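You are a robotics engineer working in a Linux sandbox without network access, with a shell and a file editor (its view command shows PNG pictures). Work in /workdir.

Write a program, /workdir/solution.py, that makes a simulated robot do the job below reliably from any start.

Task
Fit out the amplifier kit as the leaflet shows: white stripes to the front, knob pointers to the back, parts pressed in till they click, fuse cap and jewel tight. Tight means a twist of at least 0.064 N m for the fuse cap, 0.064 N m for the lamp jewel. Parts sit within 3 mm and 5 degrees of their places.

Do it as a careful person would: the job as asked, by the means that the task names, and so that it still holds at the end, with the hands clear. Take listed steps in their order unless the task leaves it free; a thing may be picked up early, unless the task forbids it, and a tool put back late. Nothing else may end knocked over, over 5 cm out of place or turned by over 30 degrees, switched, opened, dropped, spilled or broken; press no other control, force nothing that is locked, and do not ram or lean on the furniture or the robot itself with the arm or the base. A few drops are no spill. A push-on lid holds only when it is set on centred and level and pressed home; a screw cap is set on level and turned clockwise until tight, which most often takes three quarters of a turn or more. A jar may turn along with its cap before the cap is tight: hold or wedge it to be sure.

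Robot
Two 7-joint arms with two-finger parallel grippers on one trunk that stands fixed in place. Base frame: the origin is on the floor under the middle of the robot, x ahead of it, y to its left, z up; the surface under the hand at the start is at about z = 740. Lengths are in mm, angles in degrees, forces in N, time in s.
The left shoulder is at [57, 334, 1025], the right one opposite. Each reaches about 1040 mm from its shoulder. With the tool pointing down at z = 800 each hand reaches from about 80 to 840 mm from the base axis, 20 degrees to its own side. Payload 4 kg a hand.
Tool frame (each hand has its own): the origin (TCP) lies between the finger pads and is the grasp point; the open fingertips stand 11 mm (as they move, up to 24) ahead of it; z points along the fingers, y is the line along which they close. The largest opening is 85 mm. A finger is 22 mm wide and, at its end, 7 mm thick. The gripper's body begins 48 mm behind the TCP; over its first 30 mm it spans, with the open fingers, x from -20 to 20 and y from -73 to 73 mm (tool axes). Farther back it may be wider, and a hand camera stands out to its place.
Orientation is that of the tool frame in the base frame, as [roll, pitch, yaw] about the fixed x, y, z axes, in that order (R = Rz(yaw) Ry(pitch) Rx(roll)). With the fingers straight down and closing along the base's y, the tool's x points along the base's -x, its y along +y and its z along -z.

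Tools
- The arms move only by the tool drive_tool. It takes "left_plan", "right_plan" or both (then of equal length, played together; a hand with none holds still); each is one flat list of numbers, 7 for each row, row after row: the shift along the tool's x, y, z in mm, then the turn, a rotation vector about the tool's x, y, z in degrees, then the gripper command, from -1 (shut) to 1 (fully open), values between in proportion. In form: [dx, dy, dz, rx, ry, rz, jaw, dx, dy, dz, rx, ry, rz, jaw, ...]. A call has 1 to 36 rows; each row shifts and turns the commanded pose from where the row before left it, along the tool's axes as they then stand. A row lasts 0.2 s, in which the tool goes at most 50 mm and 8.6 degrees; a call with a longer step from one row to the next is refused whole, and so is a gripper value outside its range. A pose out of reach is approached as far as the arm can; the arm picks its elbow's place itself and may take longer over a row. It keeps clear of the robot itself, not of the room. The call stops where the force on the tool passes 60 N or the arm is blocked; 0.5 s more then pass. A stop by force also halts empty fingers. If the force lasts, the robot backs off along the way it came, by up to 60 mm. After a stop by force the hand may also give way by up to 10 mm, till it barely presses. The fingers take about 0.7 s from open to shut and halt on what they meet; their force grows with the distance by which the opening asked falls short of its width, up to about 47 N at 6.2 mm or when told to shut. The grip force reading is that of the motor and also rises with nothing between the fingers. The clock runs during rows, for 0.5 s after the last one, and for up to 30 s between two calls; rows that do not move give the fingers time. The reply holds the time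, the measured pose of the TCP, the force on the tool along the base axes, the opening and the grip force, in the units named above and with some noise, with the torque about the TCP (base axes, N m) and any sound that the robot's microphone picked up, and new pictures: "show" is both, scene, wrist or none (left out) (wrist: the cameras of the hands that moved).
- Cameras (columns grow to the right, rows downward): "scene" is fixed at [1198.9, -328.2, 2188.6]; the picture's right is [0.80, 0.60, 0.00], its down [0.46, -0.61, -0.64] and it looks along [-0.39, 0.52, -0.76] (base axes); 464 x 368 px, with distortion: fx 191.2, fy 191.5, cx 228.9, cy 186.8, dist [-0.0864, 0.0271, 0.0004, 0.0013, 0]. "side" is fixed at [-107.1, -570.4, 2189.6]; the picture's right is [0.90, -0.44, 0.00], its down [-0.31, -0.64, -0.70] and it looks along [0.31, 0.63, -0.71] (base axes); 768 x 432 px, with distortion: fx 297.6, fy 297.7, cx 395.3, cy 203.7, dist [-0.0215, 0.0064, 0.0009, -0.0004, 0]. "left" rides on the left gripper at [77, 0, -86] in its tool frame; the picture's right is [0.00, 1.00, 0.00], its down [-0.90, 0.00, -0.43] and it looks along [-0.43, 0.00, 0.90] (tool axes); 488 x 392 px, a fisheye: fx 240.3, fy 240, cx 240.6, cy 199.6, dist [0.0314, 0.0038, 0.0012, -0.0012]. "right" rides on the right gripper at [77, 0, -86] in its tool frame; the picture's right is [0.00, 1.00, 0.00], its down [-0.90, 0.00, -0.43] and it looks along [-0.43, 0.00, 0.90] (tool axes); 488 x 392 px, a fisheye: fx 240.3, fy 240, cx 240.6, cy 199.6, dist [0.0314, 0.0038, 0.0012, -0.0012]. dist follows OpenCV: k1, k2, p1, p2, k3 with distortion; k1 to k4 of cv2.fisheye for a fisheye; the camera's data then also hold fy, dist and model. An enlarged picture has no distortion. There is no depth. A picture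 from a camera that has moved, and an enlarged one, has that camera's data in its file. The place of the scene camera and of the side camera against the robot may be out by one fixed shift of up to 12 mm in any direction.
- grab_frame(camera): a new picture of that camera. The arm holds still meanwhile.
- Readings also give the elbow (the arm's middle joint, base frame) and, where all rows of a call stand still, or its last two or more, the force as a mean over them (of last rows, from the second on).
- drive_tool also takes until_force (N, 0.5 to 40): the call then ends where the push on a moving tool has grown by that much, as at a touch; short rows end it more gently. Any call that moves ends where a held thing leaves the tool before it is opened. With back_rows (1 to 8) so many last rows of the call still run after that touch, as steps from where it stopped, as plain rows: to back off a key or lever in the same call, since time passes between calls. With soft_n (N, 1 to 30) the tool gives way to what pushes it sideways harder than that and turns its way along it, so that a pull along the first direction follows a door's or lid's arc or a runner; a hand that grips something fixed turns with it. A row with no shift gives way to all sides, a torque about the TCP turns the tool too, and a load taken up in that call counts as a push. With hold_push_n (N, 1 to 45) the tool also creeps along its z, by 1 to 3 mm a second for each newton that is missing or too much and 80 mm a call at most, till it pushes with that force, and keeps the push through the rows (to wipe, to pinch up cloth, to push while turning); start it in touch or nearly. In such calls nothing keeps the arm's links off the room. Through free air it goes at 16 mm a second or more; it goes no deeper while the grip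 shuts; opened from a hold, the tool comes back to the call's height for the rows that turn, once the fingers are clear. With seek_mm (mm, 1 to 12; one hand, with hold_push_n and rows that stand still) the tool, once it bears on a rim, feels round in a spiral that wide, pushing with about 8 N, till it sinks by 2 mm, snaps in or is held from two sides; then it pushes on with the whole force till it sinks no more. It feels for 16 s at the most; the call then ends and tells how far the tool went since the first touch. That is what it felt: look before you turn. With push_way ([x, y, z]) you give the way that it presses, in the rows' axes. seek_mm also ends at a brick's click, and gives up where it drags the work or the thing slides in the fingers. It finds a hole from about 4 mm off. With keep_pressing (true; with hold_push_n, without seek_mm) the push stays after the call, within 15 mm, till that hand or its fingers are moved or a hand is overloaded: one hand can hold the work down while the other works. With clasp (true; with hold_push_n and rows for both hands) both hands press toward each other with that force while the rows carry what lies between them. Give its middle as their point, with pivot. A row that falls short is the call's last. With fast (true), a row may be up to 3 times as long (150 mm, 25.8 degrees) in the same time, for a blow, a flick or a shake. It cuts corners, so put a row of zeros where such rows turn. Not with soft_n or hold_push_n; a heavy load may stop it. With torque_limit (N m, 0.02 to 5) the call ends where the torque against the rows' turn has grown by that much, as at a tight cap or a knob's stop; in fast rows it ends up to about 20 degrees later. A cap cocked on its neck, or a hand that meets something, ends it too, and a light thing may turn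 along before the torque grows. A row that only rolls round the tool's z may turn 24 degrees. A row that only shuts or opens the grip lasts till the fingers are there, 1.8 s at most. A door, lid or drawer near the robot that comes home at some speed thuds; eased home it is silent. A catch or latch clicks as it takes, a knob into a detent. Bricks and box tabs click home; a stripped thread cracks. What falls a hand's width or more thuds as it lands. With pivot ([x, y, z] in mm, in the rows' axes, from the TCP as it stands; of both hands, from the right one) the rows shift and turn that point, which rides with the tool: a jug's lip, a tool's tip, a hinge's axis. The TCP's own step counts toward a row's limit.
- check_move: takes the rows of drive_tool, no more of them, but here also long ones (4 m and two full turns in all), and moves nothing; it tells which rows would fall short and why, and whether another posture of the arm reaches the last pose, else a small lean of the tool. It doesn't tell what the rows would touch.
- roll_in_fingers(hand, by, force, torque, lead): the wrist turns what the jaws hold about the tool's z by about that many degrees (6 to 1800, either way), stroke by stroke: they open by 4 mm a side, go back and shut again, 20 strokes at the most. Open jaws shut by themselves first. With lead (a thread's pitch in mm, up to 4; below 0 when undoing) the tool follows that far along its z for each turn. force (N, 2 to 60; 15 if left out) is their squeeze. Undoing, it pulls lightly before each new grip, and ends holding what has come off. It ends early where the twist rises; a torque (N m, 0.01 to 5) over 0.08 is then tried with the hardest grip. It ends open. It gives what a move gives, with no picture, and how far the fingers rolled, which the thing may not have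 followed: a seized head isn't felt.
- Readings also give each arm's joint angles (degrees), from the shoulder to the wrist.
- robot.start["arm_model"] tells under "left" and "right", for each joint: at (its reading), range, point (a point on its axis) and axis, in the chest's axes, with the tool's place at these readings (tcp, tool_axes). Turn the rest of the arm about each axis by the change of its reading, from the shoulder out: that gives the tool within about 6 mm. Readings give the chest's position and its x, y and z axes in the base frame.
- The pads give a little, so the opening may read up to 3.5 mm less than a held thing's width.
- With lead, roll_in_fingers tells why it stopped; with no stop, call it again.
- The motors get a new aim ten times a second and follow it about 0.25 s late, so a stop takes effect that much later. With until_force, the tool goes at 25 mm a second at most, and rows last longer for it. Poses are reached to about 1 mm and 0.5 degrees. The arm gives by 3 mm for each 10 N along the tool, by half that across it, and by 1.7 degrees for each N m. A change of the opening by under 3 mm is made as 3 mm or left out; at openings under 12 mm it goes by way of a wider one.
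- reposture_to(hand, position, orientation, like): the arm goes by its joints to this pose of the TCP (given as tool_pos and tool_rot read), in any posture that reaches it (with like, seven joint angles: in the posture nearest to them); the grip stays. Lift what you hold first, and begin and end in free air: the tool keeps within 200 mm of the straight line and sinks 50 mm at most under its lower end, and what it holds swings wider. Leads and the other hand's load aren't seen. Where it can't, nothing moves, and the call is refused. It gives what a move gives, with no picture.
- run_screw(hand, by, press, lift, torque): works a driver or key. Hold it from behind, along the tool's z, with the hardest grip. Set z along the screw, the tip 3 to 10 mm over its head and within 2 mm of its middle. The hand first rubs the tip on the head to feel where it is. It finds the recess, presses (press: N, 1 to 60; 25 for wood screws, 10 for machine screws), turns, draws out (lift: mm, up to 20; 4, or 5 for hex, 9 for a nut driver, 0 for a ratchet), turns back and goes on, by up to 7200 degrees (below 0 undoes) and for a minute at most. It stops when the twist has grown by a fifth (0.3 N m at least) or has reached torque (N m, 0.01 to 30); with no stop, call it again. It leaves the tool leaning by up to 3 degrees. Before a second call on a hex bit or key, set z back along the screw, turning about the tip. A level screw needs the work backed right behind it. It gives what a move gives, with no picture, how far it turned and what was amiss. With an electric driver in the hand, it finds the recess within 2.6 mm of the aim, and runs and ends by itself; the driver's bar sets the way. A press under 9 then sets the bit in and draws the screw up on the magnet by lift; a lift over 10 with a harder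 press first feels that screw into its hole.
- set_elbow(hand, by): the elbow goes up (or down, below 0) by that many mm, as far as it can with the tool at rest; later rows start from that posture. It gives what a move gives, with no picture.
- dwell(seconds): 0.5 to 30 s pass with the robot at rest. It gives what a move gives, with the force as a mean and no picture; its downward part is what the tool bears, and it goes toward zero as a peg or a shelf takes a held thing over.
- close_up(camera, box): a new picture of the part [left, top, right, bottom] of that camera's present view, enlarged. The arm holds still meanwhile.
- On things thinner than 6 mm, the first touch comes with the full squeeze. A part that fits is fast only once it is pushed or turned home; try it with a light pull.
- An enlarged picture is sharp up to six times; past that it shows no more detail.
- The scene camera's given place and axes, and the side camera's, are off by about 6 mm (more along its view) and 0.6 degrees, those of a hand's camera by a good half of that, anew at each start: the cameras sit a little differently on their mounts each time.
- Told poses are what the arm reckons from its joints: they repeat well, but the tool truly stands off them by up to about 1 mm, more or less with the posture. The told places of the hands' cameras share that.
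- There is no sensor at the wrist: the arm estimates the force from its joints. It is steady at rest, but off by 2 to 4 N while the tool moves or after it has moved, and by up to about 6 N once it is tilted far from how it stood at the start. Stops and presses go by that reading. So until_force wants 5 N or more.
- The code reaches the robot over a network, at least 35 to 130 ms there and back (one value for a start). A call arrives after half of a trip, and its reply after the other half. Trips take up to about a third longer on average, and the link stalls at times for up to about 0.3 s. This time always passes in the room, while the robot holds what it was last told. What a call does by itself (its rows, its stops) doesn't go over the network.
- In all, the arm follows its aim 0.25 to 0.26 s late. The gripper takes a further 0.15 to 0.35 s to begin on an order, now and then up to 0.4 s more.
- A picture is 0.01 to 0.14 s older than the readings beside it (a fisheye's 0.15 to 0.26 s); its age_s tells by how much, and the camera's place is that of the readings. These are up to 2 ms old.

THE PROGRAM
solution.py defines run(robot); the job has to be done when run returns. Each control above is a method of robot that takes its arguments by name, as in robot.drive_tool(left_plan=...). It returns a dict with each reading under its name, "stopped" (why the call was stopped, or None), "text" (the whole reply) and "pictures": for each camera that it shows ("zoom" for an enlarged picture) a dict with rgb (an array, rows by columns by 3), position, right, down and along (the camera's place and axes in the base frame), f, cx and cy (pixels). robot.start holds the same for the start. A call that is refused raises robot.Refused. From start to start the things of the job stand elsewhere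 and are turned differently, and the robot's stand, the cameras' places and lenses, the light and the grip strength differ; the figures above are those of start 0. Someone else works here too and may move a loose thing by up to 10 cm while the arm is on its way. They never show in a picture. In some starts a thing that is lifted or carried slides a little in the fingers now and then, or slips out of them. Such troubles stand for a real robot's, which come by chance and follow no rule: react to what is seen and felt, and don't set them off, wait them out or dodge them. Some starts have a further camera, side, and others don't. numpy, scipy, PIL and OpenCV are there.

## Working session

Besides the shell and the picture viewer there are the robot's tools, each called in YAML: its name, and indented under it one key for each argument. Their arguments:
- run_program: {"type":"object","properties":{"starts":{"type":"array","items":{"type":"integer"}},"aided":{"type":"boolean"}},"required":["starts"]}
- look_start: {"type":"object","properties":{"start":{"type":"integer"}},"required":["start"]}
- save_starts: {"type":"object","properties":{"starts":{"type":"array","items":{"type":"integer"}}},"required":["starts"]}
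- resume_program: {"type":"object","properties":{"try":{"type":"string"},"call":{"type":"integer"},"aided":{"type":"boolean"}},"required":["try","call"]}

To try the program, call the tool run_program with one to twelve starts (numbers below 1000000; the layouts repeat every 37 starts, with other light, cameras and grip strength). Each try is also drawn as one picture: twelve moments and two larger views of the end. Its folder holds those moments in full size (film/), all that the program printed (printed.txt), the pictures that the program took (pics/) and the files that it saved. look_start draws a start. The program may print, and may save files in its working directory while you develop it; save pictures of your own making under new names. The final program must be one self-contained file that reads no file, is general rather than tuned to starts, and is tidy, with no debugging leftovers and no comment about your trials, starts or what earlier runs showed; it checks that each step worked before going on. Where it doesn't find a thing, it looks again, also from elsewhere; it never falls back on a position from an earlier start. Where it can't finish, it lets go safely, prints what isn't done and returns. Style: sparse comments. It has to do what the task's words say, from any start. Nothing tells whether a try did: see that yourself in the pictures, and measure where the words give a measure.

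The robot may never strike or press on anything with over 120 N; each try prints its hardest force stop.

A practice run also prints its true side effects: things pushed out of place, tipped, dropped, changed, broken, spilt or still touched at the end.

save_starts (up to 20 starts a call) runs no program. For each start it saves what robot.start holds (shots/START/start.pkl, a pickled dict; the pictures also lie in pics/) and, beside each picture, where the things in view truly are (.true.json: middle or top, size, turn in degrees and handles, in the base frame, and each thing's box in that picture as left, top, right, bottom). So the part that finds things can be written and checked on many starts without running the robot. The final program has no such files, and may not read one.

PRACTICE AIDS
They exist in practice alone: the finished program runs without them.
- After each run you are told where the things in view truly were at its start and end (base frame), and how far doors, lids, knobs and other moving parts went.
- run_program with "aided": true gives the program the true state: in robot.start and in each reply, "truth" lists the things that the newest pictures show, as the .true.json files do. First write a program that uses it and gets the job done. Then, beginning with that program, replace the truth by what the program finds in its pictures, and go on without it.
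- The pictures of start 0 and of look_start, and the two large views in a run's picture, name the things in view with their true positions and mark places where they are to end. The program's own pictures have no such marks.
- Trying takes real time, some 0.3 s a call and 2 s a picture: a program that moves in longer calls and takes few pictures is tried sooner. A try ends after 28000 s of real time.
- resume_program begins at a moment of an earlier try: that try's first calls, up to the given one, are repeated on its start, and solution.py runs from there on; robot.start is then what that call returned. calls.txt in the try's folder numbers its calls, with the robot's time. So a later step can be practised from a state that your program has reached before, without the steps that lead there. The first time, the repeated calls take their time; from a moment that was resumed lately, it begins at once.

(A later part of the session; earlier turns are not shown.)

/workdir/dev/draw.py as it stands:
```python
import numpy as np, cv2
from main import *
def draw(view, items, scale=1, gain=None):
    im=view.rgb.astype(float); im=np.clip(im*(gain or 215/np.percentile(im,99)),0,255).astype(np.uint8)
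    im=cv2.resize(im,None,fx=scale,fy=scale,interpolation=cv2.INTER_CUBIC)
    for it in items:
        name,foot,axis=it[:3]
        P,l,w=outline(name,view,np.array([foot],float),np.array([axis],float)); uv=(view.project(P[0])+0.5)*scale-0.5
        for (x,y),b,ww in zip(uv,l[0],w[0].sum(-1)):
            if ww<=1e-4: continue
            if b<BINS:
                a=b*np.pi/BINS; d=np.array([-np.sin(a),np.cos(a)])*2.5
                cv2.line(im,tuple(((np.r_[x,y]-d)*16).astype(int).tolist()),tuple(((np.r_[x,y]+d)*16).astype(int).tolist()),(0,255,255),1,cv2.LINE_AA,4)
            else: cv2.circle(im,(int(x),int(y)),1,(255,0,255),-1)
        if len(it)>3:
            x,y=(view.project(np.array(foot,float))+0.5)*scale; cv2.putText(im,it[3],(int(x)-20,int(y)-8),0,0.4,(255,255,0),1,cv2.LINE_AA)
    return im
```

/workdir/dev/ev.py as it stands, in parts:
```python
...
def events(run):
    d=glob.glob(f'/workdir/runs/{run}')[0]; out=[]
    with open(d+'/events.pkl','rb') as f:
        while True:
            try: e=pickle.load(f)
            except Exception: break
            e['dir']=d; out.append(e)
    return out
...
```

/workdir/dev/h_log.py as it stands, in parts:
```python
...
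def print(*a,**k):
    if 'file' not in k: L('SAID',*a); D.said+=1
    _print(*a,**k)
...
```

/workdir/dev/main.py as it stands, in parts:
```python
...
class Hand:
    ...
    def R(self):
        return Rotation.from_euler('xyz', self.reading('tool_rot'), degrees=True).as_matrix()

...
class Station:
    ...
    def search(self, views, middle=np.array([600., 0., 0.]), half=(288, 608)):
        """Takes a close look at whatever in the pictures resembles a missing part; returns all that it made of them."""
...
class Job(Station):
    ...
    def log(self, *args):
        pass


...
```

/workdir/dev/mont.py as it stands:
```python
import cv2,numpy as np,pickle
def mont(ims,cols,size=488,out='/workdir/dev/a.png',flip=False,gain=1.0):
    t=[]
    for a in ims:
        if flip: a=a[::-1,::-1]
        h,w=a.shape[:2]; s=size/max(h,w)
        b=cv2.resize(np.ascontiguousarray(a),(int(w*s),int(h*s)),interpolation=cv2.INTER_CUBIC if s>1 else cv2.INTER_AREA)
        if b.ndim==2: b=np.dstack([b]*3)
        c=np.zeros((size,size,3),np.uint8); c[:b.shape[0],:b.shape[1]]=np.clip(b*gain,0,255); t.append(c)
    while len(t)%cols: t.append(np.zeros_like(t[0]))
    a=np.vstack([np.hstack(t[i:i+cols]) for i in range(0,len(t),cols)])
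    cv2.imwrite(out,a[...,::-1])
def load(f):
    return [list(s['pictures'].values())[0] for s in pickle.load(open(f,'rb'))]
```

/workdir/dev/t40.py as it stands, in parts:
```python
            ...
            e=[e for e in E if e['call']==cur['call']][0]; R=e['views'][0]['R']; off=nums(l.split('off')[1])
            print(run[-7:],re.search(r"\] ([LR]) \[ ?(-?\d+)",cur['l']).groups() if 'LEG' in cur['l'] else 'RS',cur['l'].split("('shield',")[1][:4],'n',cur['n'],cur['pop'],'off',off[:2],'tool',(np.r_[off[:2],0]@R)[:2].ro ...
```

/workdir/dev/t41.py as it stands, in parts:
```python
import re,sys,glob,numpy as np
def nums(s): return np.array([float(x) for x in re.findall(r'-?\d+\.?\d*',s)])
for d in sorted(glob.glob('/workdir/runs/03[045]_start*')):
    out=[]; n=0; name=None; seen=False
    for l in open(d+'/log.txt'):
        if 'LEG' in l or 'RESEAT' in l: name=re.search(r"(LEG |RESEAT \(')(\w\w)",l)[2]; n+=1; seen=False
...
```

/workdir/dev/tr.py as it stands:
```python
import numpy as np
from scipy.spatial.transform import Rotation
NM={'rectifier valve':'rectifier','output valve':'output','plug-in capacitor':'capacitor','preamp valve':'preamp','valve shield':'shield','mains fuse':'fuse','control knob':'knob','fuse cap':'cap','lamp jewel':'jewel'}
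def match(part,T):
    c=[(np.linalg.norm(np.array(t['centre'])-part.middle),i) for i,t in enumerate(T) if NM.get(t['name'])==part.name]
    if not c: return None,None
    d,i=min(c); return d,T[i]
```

```bash
cd /workdir/dev; cat ev.py | head -30; cat > t42.py <<'EOF'
import re,sys,glob,numpy as np
from ev import *
def nums(s): return np.array([float(x) for x in re.findall(r'-?\d+\.?\d*',s)])
name=sys.argv[1]
for path in sorted(sum([glob.glob(f'/workdir/runs/{r}_start*') for r in sys.argv[2:]],[])):
    run=path.split('/')[-1]
    try: E=[e for e in events(run) if e['kind']=='aim']
    except Exception: continue
    cur=None
    for l in open(path+'/log.txt'):
        if 'LEG' in l or 'RESEAT' in l or 'RECOVER' in l: cur=dict(l=l,s='',z=[]) if f"('{name}'" in l else None
        if not cur: continue
        if ' aim ' in l: cur['call']=int(l.split()[0]); cur['aim']=nums(l.split('aim')[1])[:2]; cur['err']=nums(l.split('err')[1])[:3] if 'err' in l else None; cur['s']=''
        if 'until=8' in l: cur['z']=nums(l.split('until=8')[1])[2]; cur['t']=float(l.split()[1])
        if 'seek' in l: cur['s']+=f" s{nums(l.split('seek_=')[1])[0]:.0f}:{cur['z']-nums(l.split('seek_=')[1])[3]:.0f}mm/{float(l.split()[1])-cur['t']:.0f}s"+('Y' if 'sank' in l else 'n'); cur['t']=float(l.split()[1])
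        if 'set_in' in l and 'call' in cur:
            e=[e for e in E if e['call']==cur['call']][0]; R=e['views'][0]['R']; off=nums(l.split('off')[1])
            from numpy import arctan2,cos,sin
            a=arctan2(R[1,1],R[0,1]); Y=np.array([[sin(a),cos(a)],[-cos(a),sin(a)]])*[-1,1]
            print(run.replace('_start','_'),re.search(r"\] ([LR]) \[ ?(-?\d+)",cur['l']).groups(),'T' if 'True' in l else 'F','off(tool)',(off[:2]@Y).round(1),'aim',(cur['aim']@Y).round(1),'err',cur['err'],cur['s'])
EOF
python t42.py fuse 034 035 037 038 | cut -c1-130
```

```text
import sys, json, pickle, glob, time
sys.path.insert(0,'/workdir/dev')
from mont import *
from main import *
from draw import draw
from tr import *
from PIL import Image
np.set_printoptions(precision=2,suppress=True,linewidth=200)
def events(run):
    d=glob.glob(f'/workdir/runs/{run}')[0]; out=[]
    with open(d+'/events.pkl','rb') as f:
        while True:
            try: e=pickle.load(f)
            except Exception: break
            e['dir']=d; out.append(e)
    return out
@lru_cache(None)
def picmap(d):
    calls=[int(l.split()[0]) for l in open(d+'/calls.txt') if 'close_up' in l]
    pics=sorted(int(f.split('/')[-1].split('_')[0]) for f in glob.glob(d+'/pics/*_zoom.json'))
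    return dict(zip(calls,pics))
def view(e,v=-1):
    if isinstance(v,int): v=e['views'][v]
    b=f"{e['dir']}/pics/{picmap(e['dir'])[v['call']]:03d}_zoom"
    j=json.load(open(b+'.json')); pic={k:(np.array(x) if isinstance(x,list) else x) for k,x in j.items()}
    pic['rgb']=np.array(Image.open(b+'.png').convert('RGB'))
    c=Camera(); c.fix=v['fix']; c.cast=v['cast']
    w=View(pic,c); w.p,w.R,w.w,w.hand,w.call=v['p'],v['R'],v['w'],v['hand'],v['call']
    return w
def views(e): return [view(e,v) for v in e['views']]
034_0 ('R', '0') T off(tool) [-1.2  0.5] aim [ 0.1 -0.5] err [-0.2 -0.1  0. ]  s3:-0mm/7sY
034_13 ('R', '0') T off(tool) [-0.9  0.4] aim [ 0.2 -0.2] err [-0.6 -0.4  0.1]  s3:16mm/12sY s3:16mm/11sY
034_15 ('R', '-20') F off(tool) [-0.3 -0.6] aim [-0.1  0.1] err [-0.8  0.2 -0.1]  s3:0mm/17sn
034_15 ('R', '-20') T off(tool) [ 0.1 -0.7] aim [-0.2  0.1] err [-2.6  0.1 -0. ]  s3:16mm/13sY s3:16mm/12sY
034_20 ('R', '-20') T off(tool) [0.3 0. ] aim [-0.2  0.2] err [ 0.8 -0.3  0.7]  s3:0mm/8sY
034_23 ('R', '0') T off(tool) [ 0.1 -0.3] aim [0.2 0.3] err [-0.1 -0.4  0.1]  s3:-0mm/8sY
034_35 ('R', '0') T off(tool) [-0.7  1.7] aim [ 0.3 -0.9] err [-0.6  0.   0. ]  s3:-0mm/9sY
034_4 ('R', '0') T off(tool) [-3.3  0.9] aim [1.8 0.6] err [-0.9  0.4  0.5]  s3:16mm/8sY s3:16mm/8sY
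034_6 ('R', '0') T off(tool) [0.5 0.2] aim [-0.5 -0.4] err [-0.3  0.7  0. ]  s3:0mm/8sY
035_1 ('R', '36') T off(tool) [-0.1  1.1] aim [-1.1  1.1] err [-0.8 -0.2 -0.1]  s3:15mm/4sY s3:16mm/14sY
035_13 ('R', '36') F off(tool) [0.9 0. ] aim [-0.  -0.1] err [ 1.3  0.  -0.8]  s3:0mm/17sn
035_13 ('R', '36') T off(tool) [-1.2 -0.5] aim [0.2 0.3] err [ 1.6 -0.2 -1.8]  s3:16mm/5sY s3:16mm/16sY
035_14 ('R', '36') T off(tool) [-4.2 -0.6] aim [-0.  -0.2] err [-3.1 -0.2  1.7]  s3:16mm/8sY s3:16mm/10sY
035_19 ('L', '40') T off(tool) [-0.4  0. ] aim [-1.1 -0.5] err [-0.2 -0.3  0.5]  s3:16mm/12sY s3:16mm/10sY
035_2 ('R', '36') T off(tool) [2.2 0.5] aim [-1.7 -1. ] err [-0.7 -0.9  0.4]  s3:16mm/13sY s3:16mm/9sY
035_20 ('R', '-36') F off(tool) [ 1.6 -0. ] aim [-0.   0.1] err [-0.1  0.1  0.1]  s3:1mm/17sn
035_20 ('R', '-36') T off(tool) [-0.1 -0.8] aim [0.2 0. ] err [ 0.1 -0.1  0.9]  s3:16mm/13sY s3:16mm/10sY
035_5 ('L', '32') F off(tool) [-0.   0.9] aim [-0.3 -1.4] err [ 0.4 -0.8  0.2]  s3:0mm/17sn
035_5 ('L', '32') T off(tool) [-0.5  0.1] aim [-0.2 -1.4] err [0.1 0.3 0.9]  s3:16mm/13sY s3:16mm/10sY
035_9 ('L', '32') T off(tool) [ 3.4 -0.7] aim [-3.1  0.6] err [ 0.9 -0.5  1.7]  s3:16mm/6sY s3:16mm/11sY
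037_10 ('R', '36') T off(tool) [-1.5 -0.3] aim [0.1 0.2] err [-0.7 -0.1  0.7]  s3:-0mm/9sY
037_11 ('R', '36') T off(tool) [-0.6 -1. ] aim [-0.4 -0.1] err [ 0.2  0.7 -0.1]  s3:-0mm/9sY
037_12 ('R', '-36') T off(tool) [-0.3  0. ] aim [-0.5 -0.1] err [-1.2  0.7 -1. ]  s3:0mm/8sY
037_16 ('R', '36') T off(tool) [-2.4 -0.6] aim [0.8 0.1] err [-0.   0.3  0. ]  s3:16mm/6sY
037_17 ('R', '36') T off(tool) [-1.2 -0.7] aim [-0.5  0.7] err [-1.6  0.1  0.9]  s3:16mm/5sY
037_3 ('L', '36') T off(tool) [-1.8  0.2] aim [-0.6 -0.6] err [-0.8  0.1  1.2]  s3:-0mm/7sY
037_5 ('L', '32') T off(tool) [1.  1.4] aim [-0.1 -2.1] err [ 1.  -0.6  0.4]  s3:0mm/8sY
037_8 ('L', '36') T off(tool) [0.3 0.3] aim [ 1.1 -0.2] err [ 0.8 -0.2 -0.6]  s3:0mm/9sY
038_58 ('L', '36') T off(tool) [-0.3  0. ] aim [0. 0.] err [-0.5  0.7  0.2]  s3:-0mm/8sY
038_61 ('R', '36') T off(tool) [-5.  -1.2] aim [1.1 2.3] err [-2.  -0.5  1.6]  s3:16mm/8sY
038_63 ('R', '36') T off(tool) [-2.4  0.4] aim [-0.2 -0.2] err [-1.7  0.5  0.6]  s3:16mm/5sY
038_64 ('L', '36') T off(tool) [0.7 0.5] aim [-0.9 -0.3] err [ 0.8  0.1 -0.8]  s3:16mm/6sY
038_65 ('L', '36') T off(tool) [-0.5 -1. ] aim [0.7 1.7] err [-0.3  1.1 -0.1]  s3:16mm/3sY
038_66 ('R', '36') T off(tool) [2.8 5.3] aim [2.  1.4] err [-2.4  0.   1.6]  s3:16mm/7sY
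038_69 ('R', '36') T off(tool) [-0.5 -0.7] aim [-0.5  3.3] err [-1.5  0.9 -0. ]  s3:16mm/3sY
038_70 ('R', '36') T off(tool) [2.  1.6] aim [-0.5 -0.1] err [-0.1  0.4 -0.6]  s3:16mm/13sY
```

```bash
cd /workdir/dev; sleep 2; python t42.py cap 034 035 037 038 | cut -c1-130 | sed 's/err None//'; python t42.py jewel 035 037 038 | cut -c1-130 | sed 's/err None//'
```

```text
034_0 ('R', '0') T off(tool) [0.1 0.6] aim [-0.3 -0.6]   s3:13mm/5sY
034_13 ('R', '0') T off(tool) [-0.5  0.3] aim [ 0.2 -0.1]   s3:13mm/4sY
034_15 ('R', '-4') T off(tool) [ 0.4 -0.1] aim [-0.1  0. ]  
034_20 ('R', '-4') T off(tool) [ 0.4 -0.3] aim [-0.2  0.2]  
034_23 ('L', '0') T off(tool) [1.3 0.4] aim [-0.2 -0.5]   s3:13mm/12sY
034_35 ('R', '0') T off(tool) [1.  1.4] aim [-0.3 -1.4]   s3:13mm/13sY
034_4 ('R', '0') F off(tool) [0.9 3.9] aim [1.6 0.9]   s3:0mm/17sn
034_4 ('R', '0') F off(tool) [-6.5  1.1] aim [1.5 0.5]   s6:0mm/17sn
034_4 ('R', '0') T off(tool) [-2.3  0.1] aim [1.4 0.5]   s10:13mm/6sY
034_6 ('R', '0') T off(tool) [ 0.7 -0.2] aim [-0.3 -0.4]  
035_1 ('R', '12') F off(tool) [5.2 4.7] aim [-1.3  0.8]   s3:0mm/17sn
035_1 ('R', '12') T off(tool) [ 2.  -0.8] aim [-1.3  0.8]   s6:13mm/7sY
035_13 ('R', '0') T off(tool) [-0.1  0.6] aim [-0.  -0.1]   s3:13mm/12sY
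035_14 ('R', '0') F off(tool) [2.2 3.4] aim [-0.1 -0.3]   s3:0mm/17sn
035_14 ('R', '0') F off(tool) [ 2.  -5.7] aim [ 0.1 -0.3]   s6:0mm/17sn
035_14 ('R', '0') F off(tool) [ 2.7 -5.2] aim [ 0.  -0.1]   s10:-0mm/17sn
035_14 ('R', '0') T off(tool) [-1.1 -0.8] aim [-0.2 -0.1]   s3:13mm/17sY
035_19 ('R', '0') T off(tool) [-0.2  0.7] aim [-0.2 -0.5]   s3:13mm/5sY
035_2 ('R', '0') F off(tool) [4.9 6. ] aim [-1.4 -0.7]   s3:0mm/9sn
035_2 ('R', '0') T off(tool) [1.9 0.1] aim [-1.5 -0.6]   s6:13mm/6sY
035_20 ('R', '-4') T off(tool) [ 0.4 -0.2] aim [-0.  -0.1]  
035_5 ('R', '0') T off(tool) [-0.3 -0.7] aim [-0.2  0.3]   s3:13mm/14sY
035_9 ('R', '0') T off(tool) [2.2 1.1] aim [-0.5 -0.4]   s3:13mm/6sY
037_10 ('R', '0') T off(tool) [-0.3  0.4] aim [ 0.1 -0. ]   s3:13mm/13sY
037_11 ('R', '0') T off(tool) [ 0.1 -0.5] aim [-0.1 -0.1]  
037_12 ('R', '0') T off(tool) [0.1 0.1] aim [0.  0.3]  
037_16 ('R', '0') T off(tool) [ 0.7 -0.2] aim [ 0.7 -0.2]  
037_17 ('R', '0') T off(tool) [ 0.1 -0.3] aim [-0.4  0.4]   s3:13mm/12sY
037_3 ('L', '0') T off(tool) [0.1 0.4] aim [-0.3 -0.6]   s3:12mm/9sY
037_5 ('R', '0') T off(tool) [ 0.3 -0.4] aim [-0.6  0.2]   s3:13mm/14sY
037_8 ('R', '0') T off(tool) [0.5 0.3] aim [0.1 0.1]  
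038_58 ('R', '0') T off(tool) [-1.2 -1.1] aim [-0.4  1.6]   s3:12mm/6sY
038_61 ('R', '12') T off(tool) [-1.5 -1.5] aim [0.1 2.1]   s3:13mm/6sY
038_63 ('R', '4') T off(tool) [-1.2 -0.7] aim [-0.  -0.1]   s3:13mm/5sY
038_64 ('L', '32') T off(tool) [ 0.  -0.1] aim [0.3 0.4]   s3:13mm/17sY
038_65 ('R', '0') T off(tool) [0.1 0.6] aim [ 0.4 -0.8]   s3:13mm/3sY
038_66 ('R', '0') F off(tool) [-0.2  2.8] aim [1.1 1.5]   s3:0mm/17sn
038_66 ('R', '0') F off(tool) [0.1 3. ] aim [1.1 1.4]   s6:0mm/17sn
038_66 ('R', '0') F off(tool) [0.1 3.2] aim [1.2 1.4]   s10:-0mm/17sn
038_66 ('R', '0') F off(tool) [-0.5  3.3] aim [1.1 1.4]   s3:0mm/17sn
038_66 ('R', '0') F off(tool) [-0.7  1.7] aim [1.1 1.3]   s6:-0mm/17sn
038_66 ('R', '0') T off(tool) [-1.4 -1.6] aim [1.2 1.4]   s10:13mm/5sY
038_69 ('R', '4') F off(tool) [0.1 3. ] aim [-0.4  3.3]   s3:0mm/17sn
038_69 ('R', '4') T off(tool) [-0.8 -1.9] aim [-0.2  3.4]   s6:13mm/6sY
038_70 ('R', '0') F off(tool) [0. 3.] aim [-0.3 -0.5]   s3:0mm/17sn
038_70 ('R', '0') F off(tool) [0.5 2.7] aim [-0.2 -0.4]   s6:0mm/17sn
038_70 ('R', '0') F off(tool) [-0.6  3.2] aim [-0.2 -0.4]   s10:0mm/17sn
038_70 ('R', '0') T off(tool) [2.1 1.3] aim [-0.3 -0.4]   s3:13mm/16sY
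035_1 ('R', '24') T off(tool) [ 1.7 -1.2] aim [-0.1  1. ]   s3:5mm/11sY
035_13 ('R', '24') T off(tool) [0.4 0.9] aim [ 0.3 -0. ]   s3:4mm/9sY
035_14 ('R', '-20') T off(tool) [-0.  -0.9] aim [ 0.1 -0.3]  
035_19 ('R', '24') T off(tool) [0.6 0.1] aim [0.3 0.2]   s3:4mm/7sY
035_2 ('R', '24') T off(tool) [1.5 0.3] aim [-0.8 -0.8]   s3:5mm/8sY
035_20 ('L', '-20') T off(tool) [ 0.1 -0.2] aim [-0.1  0.3]  
035_5 ('R', '24') F off(tool) [ 0.6 -0.3] aim [-0.3  0.3]   s3:4mm/17sn
035_9 ('R', '24') T off(tool) [0.5 0.9] aim [ 0.6 -0.1]   s3:5mm/10sY
037_10 ('R', '24') T off(tool) [-0.4 -0.5] aim [-0.2  0.4]  
037_11 ('R', '24') T off(tool) [ 0.9 -0.7] aim [-0.5  0.3]  
037_12 ('L', '-36') T off(tool) [ 0.3 -0.1] aim [-0.9  0.9]  
037_16 ('R', '36') T off(tool) [ 0.6 -0.2] aim [0.4 0.5]   s3:4mm/6sY
037_17 ('R', '24') T off(tool) [ 0.  -0.7] aim [0.  0.9]  
037_3 ('R', '-16') T off(tool) [-1.1  0.4] aim [ 0.1 -0.1]  
037_5 ('R', '24') T off(tool) [ 0.3 -0.3] aim [-0.1  0.2]  
037_8 ('R', '24') T off(tool) [ 0.3 -0. ] aim [-0.   0.2]  
038_58 ('R', '24') T off(tool) [-0.7 -1.2] aim [0.3 1.7]   s3:5mm/12sY
038_61 ('R', '24') T off(tool) [-2.4 -0.7] aim [1.5 2. ]   s3:5mm/9sY
038_63 ('R', '24') T off(tool) [-1.8  0.3] aim [ 0.2 -0.4]   s3:5mm/10sY
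038_64 ('R', '24') T off(tool) [-2.5  0. ] aim [1.6 0.5]   s3:5mm/10sY
038_65 ('R', '24') T off(tool) [0.9 0.5] aim [ 0.2 -0.9]  
038_66 ('R', '-20') T off(tool) [ 1.2 -1.4] aim [0.7 1.5]   s3:5mm/10sY
038_69 ('R', '24') T off(tool) [-1.3 -1.3] aim [1.1 3.1]   s3:5mm/8sY
038_70 ('R', '-20') T off(tool) [0.5 0.9] aim [-0.4  0. ]   s3:5mm/12sY
```

```bash
cd /workdir; cat src/b_vision.py
```

```text
# ---------------------------------------------------------------- pictures

BINS = 8
COLOURS = ['red', 'orange', 'green', 'black', 'cream', 'metal', 'wood', 'blue', 'mat', 'ground']
MAT_HUE = np.array([0., -0.23])


class Camera:
    """What is learnt about a hand camera: how it sits on its mount (mm, degrees) and its colour cast."""

    def __init__(self):
        self.fix, self.cast = np.zeros(6), np.zeros(2)

    def balance(self, views):
        """Takes the commonest greenish hue in the pictures for the mat's."""
        hues = np.concatenate([view.hues()[0][::6, ::6].reshape(-1, 2) for view in views])
        hue = MAT_HUE
        for _ in range(10):
            hue = np.average(hues, 0, np.exp(-((hues - hue) ** 2).sum(1) / 0.005) + 1e-12)
        self.cast = self.cast + hue - MAT_HUE


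class View:
    """An undistorted picture with its camera."""

    def __init__(self, picture, camera):
        self.picture, self.camera, self.rgb, self.f = picture, camera, picture['rgb'], picture['f']
        self.centre = np.array([picture['cx'], picture['cy']]) - 0.5
        self.correct()

    def correct(self):
        u, _, v = np.linalg.svd(np.stack([self.picture[k] for k in ('right', 'down', 'along')], 1))
        self.eye = self.picture['position'] + u @ v @ self.camera.fix[:3]
        self.axes = u @ v @ Rotation.from_rotvec(self.camera.fix[3:], degrees=True).as_matrix()

    def project(self, points):
        c = (points - self.eye) @ self.axes
        return self.centre + self.f * c[..., :2] / np.maximum(c[..., 2:], 1)

    def sees(self, points, border=0):
        uv = self.project(points)
        return ((uv >= border) & (uv <= np.array(self.rgb.shape[1::-1]) - 1 - border)).all(-1)

    def sample(self, points, image=None):
        uv = self.project(points).astype(np.float32)
        return cv2.remap(self.rgb if image is None else image, uv[..., 0], uv[..., 1], cv2.INTER_LINEAR)

    def plan(self, middle, half, step, yaw=0., image=None):
        """The picture as seen on the level plane through `middle`; columns run along x, rows along y."""
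        g = np.arange(-half, half + step / 2, step)
        return self.sample(middle + g[None, :, None] * heading(yaw) + g[:, None, None] * heading(yaw + 90), image)

    def logs(self, floor):
        return np.log(cv2.GaussianBlur(self.rgb.astype(np.float32), (0, 0), 1.1) + floor)

    def hues(self):
        logs = self.logs(6)
        return logs[..., ::2] - logs[..., 1:2] - self.camera.cast.astype(np.float32), logs

    @cached_property
    def colours(self):
        hues, logs = self.hues()
        u, v = hues.transpose(2, 0, 1)
        light = logs[..., 1] - np.clip(np.percentile(logs[::4, ::4, 1], 65), np.log(60), np.log(110))

        def near(u0, v0, du, dv):
            return ramp(np.hypot((u - u0) / du, (v - v0) / dv), 1.6, 0.8)
        maps = dict(red=ramp(u, 0.5, 0.75) * ramp(v, -0.85, -0.65),
                    orange=ramp(u, 0.3, 0.42) * ramp(v, -0.65, -0.85),
                    green=ramp(u, -0.1, -0.25) * ramp(v, -0.27, -0.4),
                    black=ramp(light, -0.2, -0.55) * ramp(np.hypot(u - 0.12, v + 0.25), 0.48, 0.33),
                    cream=near(0.15, -0.36, 0.1, 0.12) * ramp(light, -0.5, 0.1),
                    metal=near(0.12, -0.17, 0.09, 0.13) * ramp(light, -1.1, -0.7),
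                    wood=near(0.33, -0.58, 0.15, 0.2),
                    blue=ramp(v - u, -0.1, 0.1),
                    mat=near(*MAT_HUE, 0.07, 0.09))
        maps['ground'] = np.maximum(maps['mat'], maps['wood'])
        return (1 + 254 * np.array([maps[c] for c in COLOURS])).astype(np.uint8)

    @cached_property
    def edges(self):
        strength, angle = thin_edges(self.logs(25))
        return [(255 * strength * ramp(np.cos(2 * angle - 2 * np.pi * b / BINS), 0.45, 0.87)).astype(np.uint8)
                for b in range(BINS)]

    @lru_cache(20)
    def evidence(self, spread):
        """Maps of edges by direction, widened by `spread` pixels, then of colours; 0 only on the border."""
        disc = cv2.getStructuringElement(cv2.MORPH_ELLIPSE, (2 * spread + 1,) * 2)
        maps = [cv2.GaussianBlur(cv2.dilate(edge, disc), (0, 0), 0.3 + 0.45 * spread) for edge in self.edges]
        clutter = [cv2.blur(maps[b - BINS // 2], (2 * spread + 7,) * 2) for b in range(BINS)]
        maps = np.concatenate([[cv2.max(cv2.addWeighted(a, 1, b, -0.7, 0), 1) for a, b in zip(maps, clutter)],
                               self.colours])
        maps[:, [0, -1]] = maps[:, :, [0, -1]] = 0
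        return maps

    def edge_maps(self, point, along):
        d = self.project(point + along) - self.project(point)
        return np.round(np.arctan2(d[..., 0], -d[..., 1]) * BINS / np.pi).astype(int) % BINS


def thin_edges(logs):
    gx, gy = cv2.Sobel(logs, -1, 1, 0, scale=1 / 8), cv2.Sobel(logs, -1, 0, 1, scale=1 / 8)
    xx, yy, xy = (gx * gx).sum(-1), (gy * gy).sum(-1), (gx * gy).sum(-1)
    angle = 0.5 * np.arctan2(2 * xy, xx - yy)
    size = np.sqrt(0.5 * (xx + yy + np.hypot(xx - yy, 2 * xy)))
    y, x = np.indices(size.shape, np.float32)
    crest = np.ones(size.shape, bool)
    for s in (-1, 1):
        crest &= size >= cv2.remap(size, x + s * np.cos(angle), y + s * np.sin(angle), cv2.INTER_LINEAR)
    noise = max(np.percentile(size, 25), 0.002)
    return crest * ramp(size, 2.5 * noise, 2.5 * noise + 0.035) ** 0.7, angle


# ---------------------------------------------------------------- outlines of the parts

def marks_of(kind):
    """Rows of (height, radius, angle, slope, role, weight, map); the roles are named in `outline`."""
    rows, rings = [], {}
    for z0, r0, z1, r1, colour in kind.walls:
        trust = 0.6 if colour == 'glass' else 1
        n = int(np.clip((z1 - z0) / 5, 1, 8))
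        for t, s in grid((np.arange(n) + 0.5) / n, (-1, 1)):
            rows.append((z0 + t * (z1 - z0), r0 + t * (r1 - r0), s, (r1 - r0) / (z1 - z0), 0, trust * (z1 - z0) / n, 0))
        if colour != 'glass':
            rings.update({(z0, round(r0)): r0, (z1, round(r1)): r1})
        if colour in COLOURS:
            rows += [(z0 + t * (z1 - z0), r0, a, 0, 3, (z1 - z0) * r0 / 3, BINS + COLOURS.index(colour))
                     for t in (0.25, 0.75) for a in (-0.7, 0.3, 0.7)]
    colour, height, radius, ring = kind.face
    top, wide = kind.walls[-1][2:4]
    if height:
        if colour != 'metal':
            rings[top, round(radius)] = radius
        rows += [(top, radius, a, 0, 2, radius * np.pi / 10, 0) for a in np.arange(20) * np.pi / 10]
    if ring:
        rings[top, round(ring)] = ring
    for (z, _), r in rings.items():
        rows += [(z, r, a, 0, 1, r * np.pi / 8, 0) for a in np.arange(16) * np.pi / 8]
    r = 0.5 * (ring + wide) if 0 < ring < wide / 2 else 0.5 * (radius or wide)
    rows += [(top + 0.85 * height, r, a, np.inf, 3, wide ** 2 / (16 if colour == 'metal' else 4),
              BINS + COLOURS.index(colour)) for a in (0.4, 2, 3.5, 5.1)]
    rows += [(t * kind.length, kind.radius + 4, s, 0, 4, 1, BINS + COLOURS.index('ground'))
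             for t, s in grid((0.15, 0.5, 0.85), (-1, 1))]
    return np.array(rows).T


MARKS = {name: marks_of(kind) for name, kind in KINDS.items()}


def outline(name, view, foot, axis):
    """For each pose, the part's marks in space with their evidence maps and weights."""
    kind = KINDS[name]
    z, r, angle, slope, role, length, layer = MARKS[name]
    flank, _, dome, paint, ground = (role == k for k in range(5))
    on_top = np.isinf(slope)
    slope = np.where(on_top, 0, slope)
    high = ((view.eye - foot) * axis).sum(-1, keepdims=True)
    out = view.eye - foot - high * axis
    far = np.linalg.norm(out, axis=-1, keepdims=True) + 1e-6
    frame = np.stack([out / far, np.cross(axis, out / far), axis], 1)

    graze = (r + slope * (high - z)) / far
    phi = np.where(flank | ground, angle * np.arccos(np.clip(graze, -1, 1)), angle)
    shown = ~flank | (abs(graze) < 1)
    c, s, one = np.cos(phi), np.sin(phi), np.ones_like(phi)
    point = np.stack([r * c, r * s, z * one], -1)
    along = np.where(flank[:, None], np.stack([slope * c, slope * s, one], -1), np.stack([-s, c, 0 * one], -1))
    solids = [(w[0], w[2], min(w[1], w[3]) * (0.75 if w[4] == 'glass' else 1)) for w in kind.walls]
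    if kind.face[1]:
        _, height, radius, _ = kind.face
        top = kind.walls[-1][2]
        lean = np.arctan2(far, (high - top) * radius / height)
        c, s = c[:, dome], s[:, dome]
        point[:, dome] = np.stack([radius * c * np.cos(lean), radius * s, top - height * c * np.sin(lean)], -1)
        along[:, dome] = unit(np.stack([-radius * s * np.cos(lean), radius * c, height * s * np.sin(lean)], -1))
        shown[:, dome] = c < 1.3 * np.cos(lean) ** 4
        solids.append((top, top + 0.55 * height, 0.8 * radius))

    ray = np.stack([far, 0 * far, high], -1) - point
    nearest = -(point[..., :2] * ray[..., :2]).sum(-1) / ((ray[..., :2] ** 2).sum(-1) + 1e-9)
    rise = np.where(abs(ray[..., 2]) < 1e-3, 1e-3, ray[..., 2])
    for z0, z1, radius in solids:
        a, b = (z0 + 0.3 - point[..., 2]) / rise, (z1 - 0.3 - point[..., 2]) / rise
        a, b = np.maximum(np.minimum(a, b), 0), np.maximum(a, b)
        t = np.clip(nearest, a, b)
        shown &= (b <= a) | (np.hypot(*(point[..., i] + t * ray[..., i] for i in (0, 1))) > radius - 0.3)

    ray = unit(ray)
    facing = np.where(on_top, ray[..., 2], (ray[..., :2] * unit(point[..., :2])).sum(-1))
    mirror = ~on_top & (layer == BINS + COLOURS.index('metal'))
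    facing = np.where(mirror, ramp(facing, 0.6, 0.9), facing)
    weight = shown * length * np.where(paint, np.maximum(facing, 0), np.linalg.norm(np.cross(along, ray), axis=-1))
    for chosen in (role < 3, paint, ground):
        weight[:, chosen] /= weight[:, chosen].sum(1, keepdims=True) + 1e-6
    point = foot[:, None] + point @ frame
    layer = np.where(role < 3, view.edge_maps(point, along @ frame), layer.astype(int))
    return point, layer, weight[..., None] * np.stack([role < 3, paint, ground], -1)


def border(half, height, layer, weight, centre=(0, 0), count=8):
    """Marks along a level rectangle, as rows of (x, y, height, direction, map, weight); map -1 is an edge."""
    layer = BINS + COLOURS.index(layer) if layer else -1
    half, rows = np.broadcast_to(half, 2), []
    for t, s in grid((np.arange(count) + 0.5) * 2 / count - 1, (-1, 1)):
        rows += [(t * half[0], s * half[1], 0), (s * half[0], t * half[1], 90)]
    return [(centre[0] + x, centre[1] + y, height, a, layer, weight / len(rows)) for x, y, a in rows]


PATTERNS = {name: np.array(rows).T for name, rows in dict(
    chassis=border((200, 100), DECK, None, 1, count=6) + border((190, 92), DECK, 'blue', 0.7, count=4)
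    + border((110, 34), DECK, 'blue', 0.3, count=2)
    + [mark for x in (-160, 160) for mark in border((25, 12), 858, 'black', 0.25, (x, 70), 1)]
    + [mark for x, y in SOCKETS for mark in border(12, SOCKET_TOP, 'cream', 1 / 9, (x, y), 1)[:2]],
    block=border(BOARD, BLOCK_TOP, None, 1) + border(BOARD - 6, BLOCK_TOP, 'wood', 1, count=5)
    + border(BOARD + 12, TABLE, 'mat', 1, count=5),
    tray=border(BOARD, TRAY_RIM, None, 0.5) + border(BOARD - RIM, TRAY_RIM, None, 0.5)
    + border(BOARD - 6, TRAY_RIM, 'wood', 1, count=5) + border(BOARD + 12, TABLE, 'mat', 1, count=5),
    stand=border(12, STAND_TOP, None, 1, count=5) + border(8, STAND_TOP, 'wood', 1, count=1)
    + border(18, TRAY_FLOOR, 'ground', 1, count=1),
).items()}


def pattern(name, view, origin, axis):
    """As `outline`, for the chassis and the boards; `axis` is their x."""
    x, y, z, angle, layer, weight = PATTERNS[name]
    frame = np.stack([axis, np.cross(UP, axis), np.broadcast_to(UP, axis.shape)], 1)
    point = origin[:, None] + np.stack([x, y, z], -1) @ frame
    main = np.isin(layer - BINS, [COLOURS.index('wood'), COLOURS.index('blue')])
    groups = np.stack([layer < 0, main, (layer >= 0) & ~main], -1)
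    layer = np.where(layer < 0, view.edge_maps(point, heading(angle) @ frame), layer.astype(int))
    return point, layer, np.broadcast_to(weight[:, None] * groups, (*layer.shape, 3))


def agreement(name, views, foot, axis, shifts, spread):
    """How well edges, colours and surroundings bear out the thing at each pose and shift, about 1 for a clear part."""
    total, seen = np.zeros((2, len(foot), len(shifts), 3), np.float32)
    for view in views:
        if name in KINDS:
            near = view.sees(foot + axis * KINDS[name].length / 2, -20)
        else:
            near = view.sees(foot + UP * TABLE, -150)
        if not near.any():
            continue
        point, layer, weight = (outline if name in KINDS else pattern)(name, view, foot[near], axis[near])
        a, b = ((point - view.eye) @ view.axes).astype(np.float32), (shifts @ view.axes).astype(np.float32)
        maps = view.evidence(max(1, round(spread * view.f / max(a[..., 2].mean(), 60))))
        _, rows, columns = maps.shape
        x, y, depth = (a[:, None, :, i] + b[None, :, None, i] for i in range(3))
        scale = np.float32(view.f) / np.maximum(depth, 1)
        x = np.clip(x * scale + np.float32(view.centre[0] + 0.5), 0, columns - 1).astype(np.int32)
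        y = np.clip(y * scale + np.float32(view.centre[1] + 0.5), 0, rows - 1).astype(np.int32)
        found = maps.ravel()[(layer * rows * columns).astype(np.int32)[:, None] + y * columns + x]
        weight = weight.astype(np.float32)
        total[near] += found @ weight / 255
        seen[near] += (found > 0) @ weight
    edges, colours, surroundings = np.moveaxis(total / np.maximum(seen, 1), -1, 0)
    return edges * (0.35 + 0.65 * colours) * (0.6 + 0.4 * surroundings) / (KINDS[name].clear if name in KINDS else 0.42)
```

```bash
cd /workdir; for s in 58 61 63 64 65 66 69 70; do echo "$s: $(grep ' aim ' runs/038_start$s/log.txt | sed -E 's/.*aim \[ *([-0-9.]+) +([-0-9.]+) *\] fresh ([0-9]+).*/\1 \2 \3/' | awk '{printf "(%.1f,%.1f)%d ", $1,$2,$3}')"; done
```

```text
58: (0.0,-0.0)4 (-0.2,-0.2)5 (0.1,-0.3)4 (1.4,-0.7)3 (-0.2,-0.0)3 (-0.1,-0.1)4 (-0.2,-0.1)5 (-0.4,-0.0)5 (-0.2,-0.1)3 (1.6,-0.2)2 (0.9,-0.1)3 (0.5,0.1)3 (1.0,0.2)2 (0.0,0.0)2 (1.7,-0.2)1 (1.6,-0.3)1 (1.7,-0.4)2 (1.7,-0.5)2 (1.8,-0.3)1 (2.0,0.0)1 
61: (0.1,-0.2)4 (0.2,-0.1)4 (0.3,-0.3)3 (0.1,2.4)3 (-0.1,-0.4)3 (-0.7,0.0)3 (-0.0,-0.4)4 (0.1,-0.4)5 (-0.1,-0.6)5 (0.1,-0.5)3 (-0.5,1.9)2 (1.0,1.9)3 (1.3,1.2)3 (1.0,0.9)2 (-0.6,2.5)1 (-0.8,2.0)1 (-0.4,2.5)1 (-0.8,2.0)2 (-0.6,2.3)2 (-0.6,2.3)2 (-0.5,2.4)0 
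63: (0.5,-0.3)5 (0.9,-0.5)5 (0.9,-0.4)3 (-0.1,0.1)3 (0.4,-0.2)3 (0.5,-0.7)3 (0.5,-0.7)4 (0.4,-0.5)5 (0.7,-0.8)5 (0.8,-0.7)3 (-0.1,-0.1)2 (1.2,-0.6)3 (0.5,-0.6)3 (0.7,-0.3)2 (0.1,-0.3)2 (0.0,-0.1)1 (-0.3,-0.3)1 (-0.2,-0.2)2 (-0.1,-0.1)3 (-0.3,-0.1)2 (0.1,-0.1)1 
64: (-0.1,-0.1)5 (-0.1,-0.3)6 (-0.3,-0.2)3 (-0.1,-0.1)3 (0.1,-0.3)3 (0.2,-0.1)5 (0.2,-0.2)5 (0.2,-0.2)3 (-0.2,-0.1)4 (0.4,1.2)2 (-0.0,-0.1)3 (-0.5,-0.6)3 (-0.6,-0.1)2 (-0.2,-0.9)2 (0.4,0.3)2 (0.0,1.6)2 (0.4,1.3)2 (0.4,1.8)3 (0.6,1.7)2 (0.5,1.7)0 
65: (0.5,-0.2)5 (1.0,-0.4)5 (-0.1,-0.4)4 (0.7,0.3)3 (1.4,-0.6)3 (1.2,-0.3)5 (1.3,-0.1)6 (1.3,-0.3)5 (1.4,-0.6)3 (-0.6,0.0)2 (-0.2,0.6)3 (-0.2,0.5)3 (0.0,0.6)2 (1.8,0.3)2 (-0.8,0.4)1 (-0.8,0.5)1 (-0.8,0.5)3 (-0.9,0.3)2 (-0.8,0.5)2 (-0.8,0.2)1 
66: (0.3,-0.2)5 (0.1,-0.4)4 (0.3,-0.5)3 (-0.4,1.8)3 (-0.7,1.8)3 (0.3,-0.1)3 (0.7,-0.2)4 (-0.0,-0.2)4 (0.4,-0.4)5 (0.4,-0.3)5 (0.4,-0.3)3 (-1.4,1.3)2 (-0.2,-0.3)3 (0.1,-0.2)4 (-0.8,0.4)2 (-0.4,0.9)3 (0.6,0.3)3 (0.3,-0.1)2 (-1.6,1.9)2 (-1.1,1.4)1 (-1.2,1.3)1 (-1.2,1.3)1 (-1.2,1.3)1 (-1.1,1.2)1 (-1.3,1.4)1 (-0.7,1.5)1 (-1.1,1.4)2 (-0.6,1.5)3 (-0.6,1.5)1 (0.4,1.1)1 
69: (0.1,-0.1)4 (0.2,0.0)5 (-0.1,-0.1)3 (0.1,-0.2)3 (-0.1,-0.1)3 (-0.1,-0.3)4 (1.5,3.0)4 (0.1,-0.5)5 (0.0,-0.5)5 (-0.2,-0.5)3 (1.6,2.8)2 (2.5,1.3)3 (0.3,0.7)3 (-0.1,-0.4)2 (2.1,2.7)1 (1.7,2.8)1 (1.6,3.0)1 (1.9,2.7)1 (2.3,2.7)3 (2.2,2.8)3 (2.1,2.8)1 (2.1,2.8)0 
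70: (0.4,0.7)5 (0.5,0.8)5 (0.3,1.0)4 (0.6,0.6)3 (0.5,0.8)3 (0.5,0.9)5 (0.4,0.9)5 (0.2,0.6)5 (0.4,-0.2)3 (0.1,-0.2)2 (-0.5,0.3)3 (-0.1,0.7)3 (-0.1,1.4)2 (0.5,-0.2)2 (0.4,-0.4)1 (0.3,-0.4)1 (0.3,-0.3)1 (0.4,-0.4)1 (0.4,0.0)1 (0.3,-0.2)2 (0.2,-0.3)2 (0.4,-0.3)2 (0.3,-0.1)1 
```

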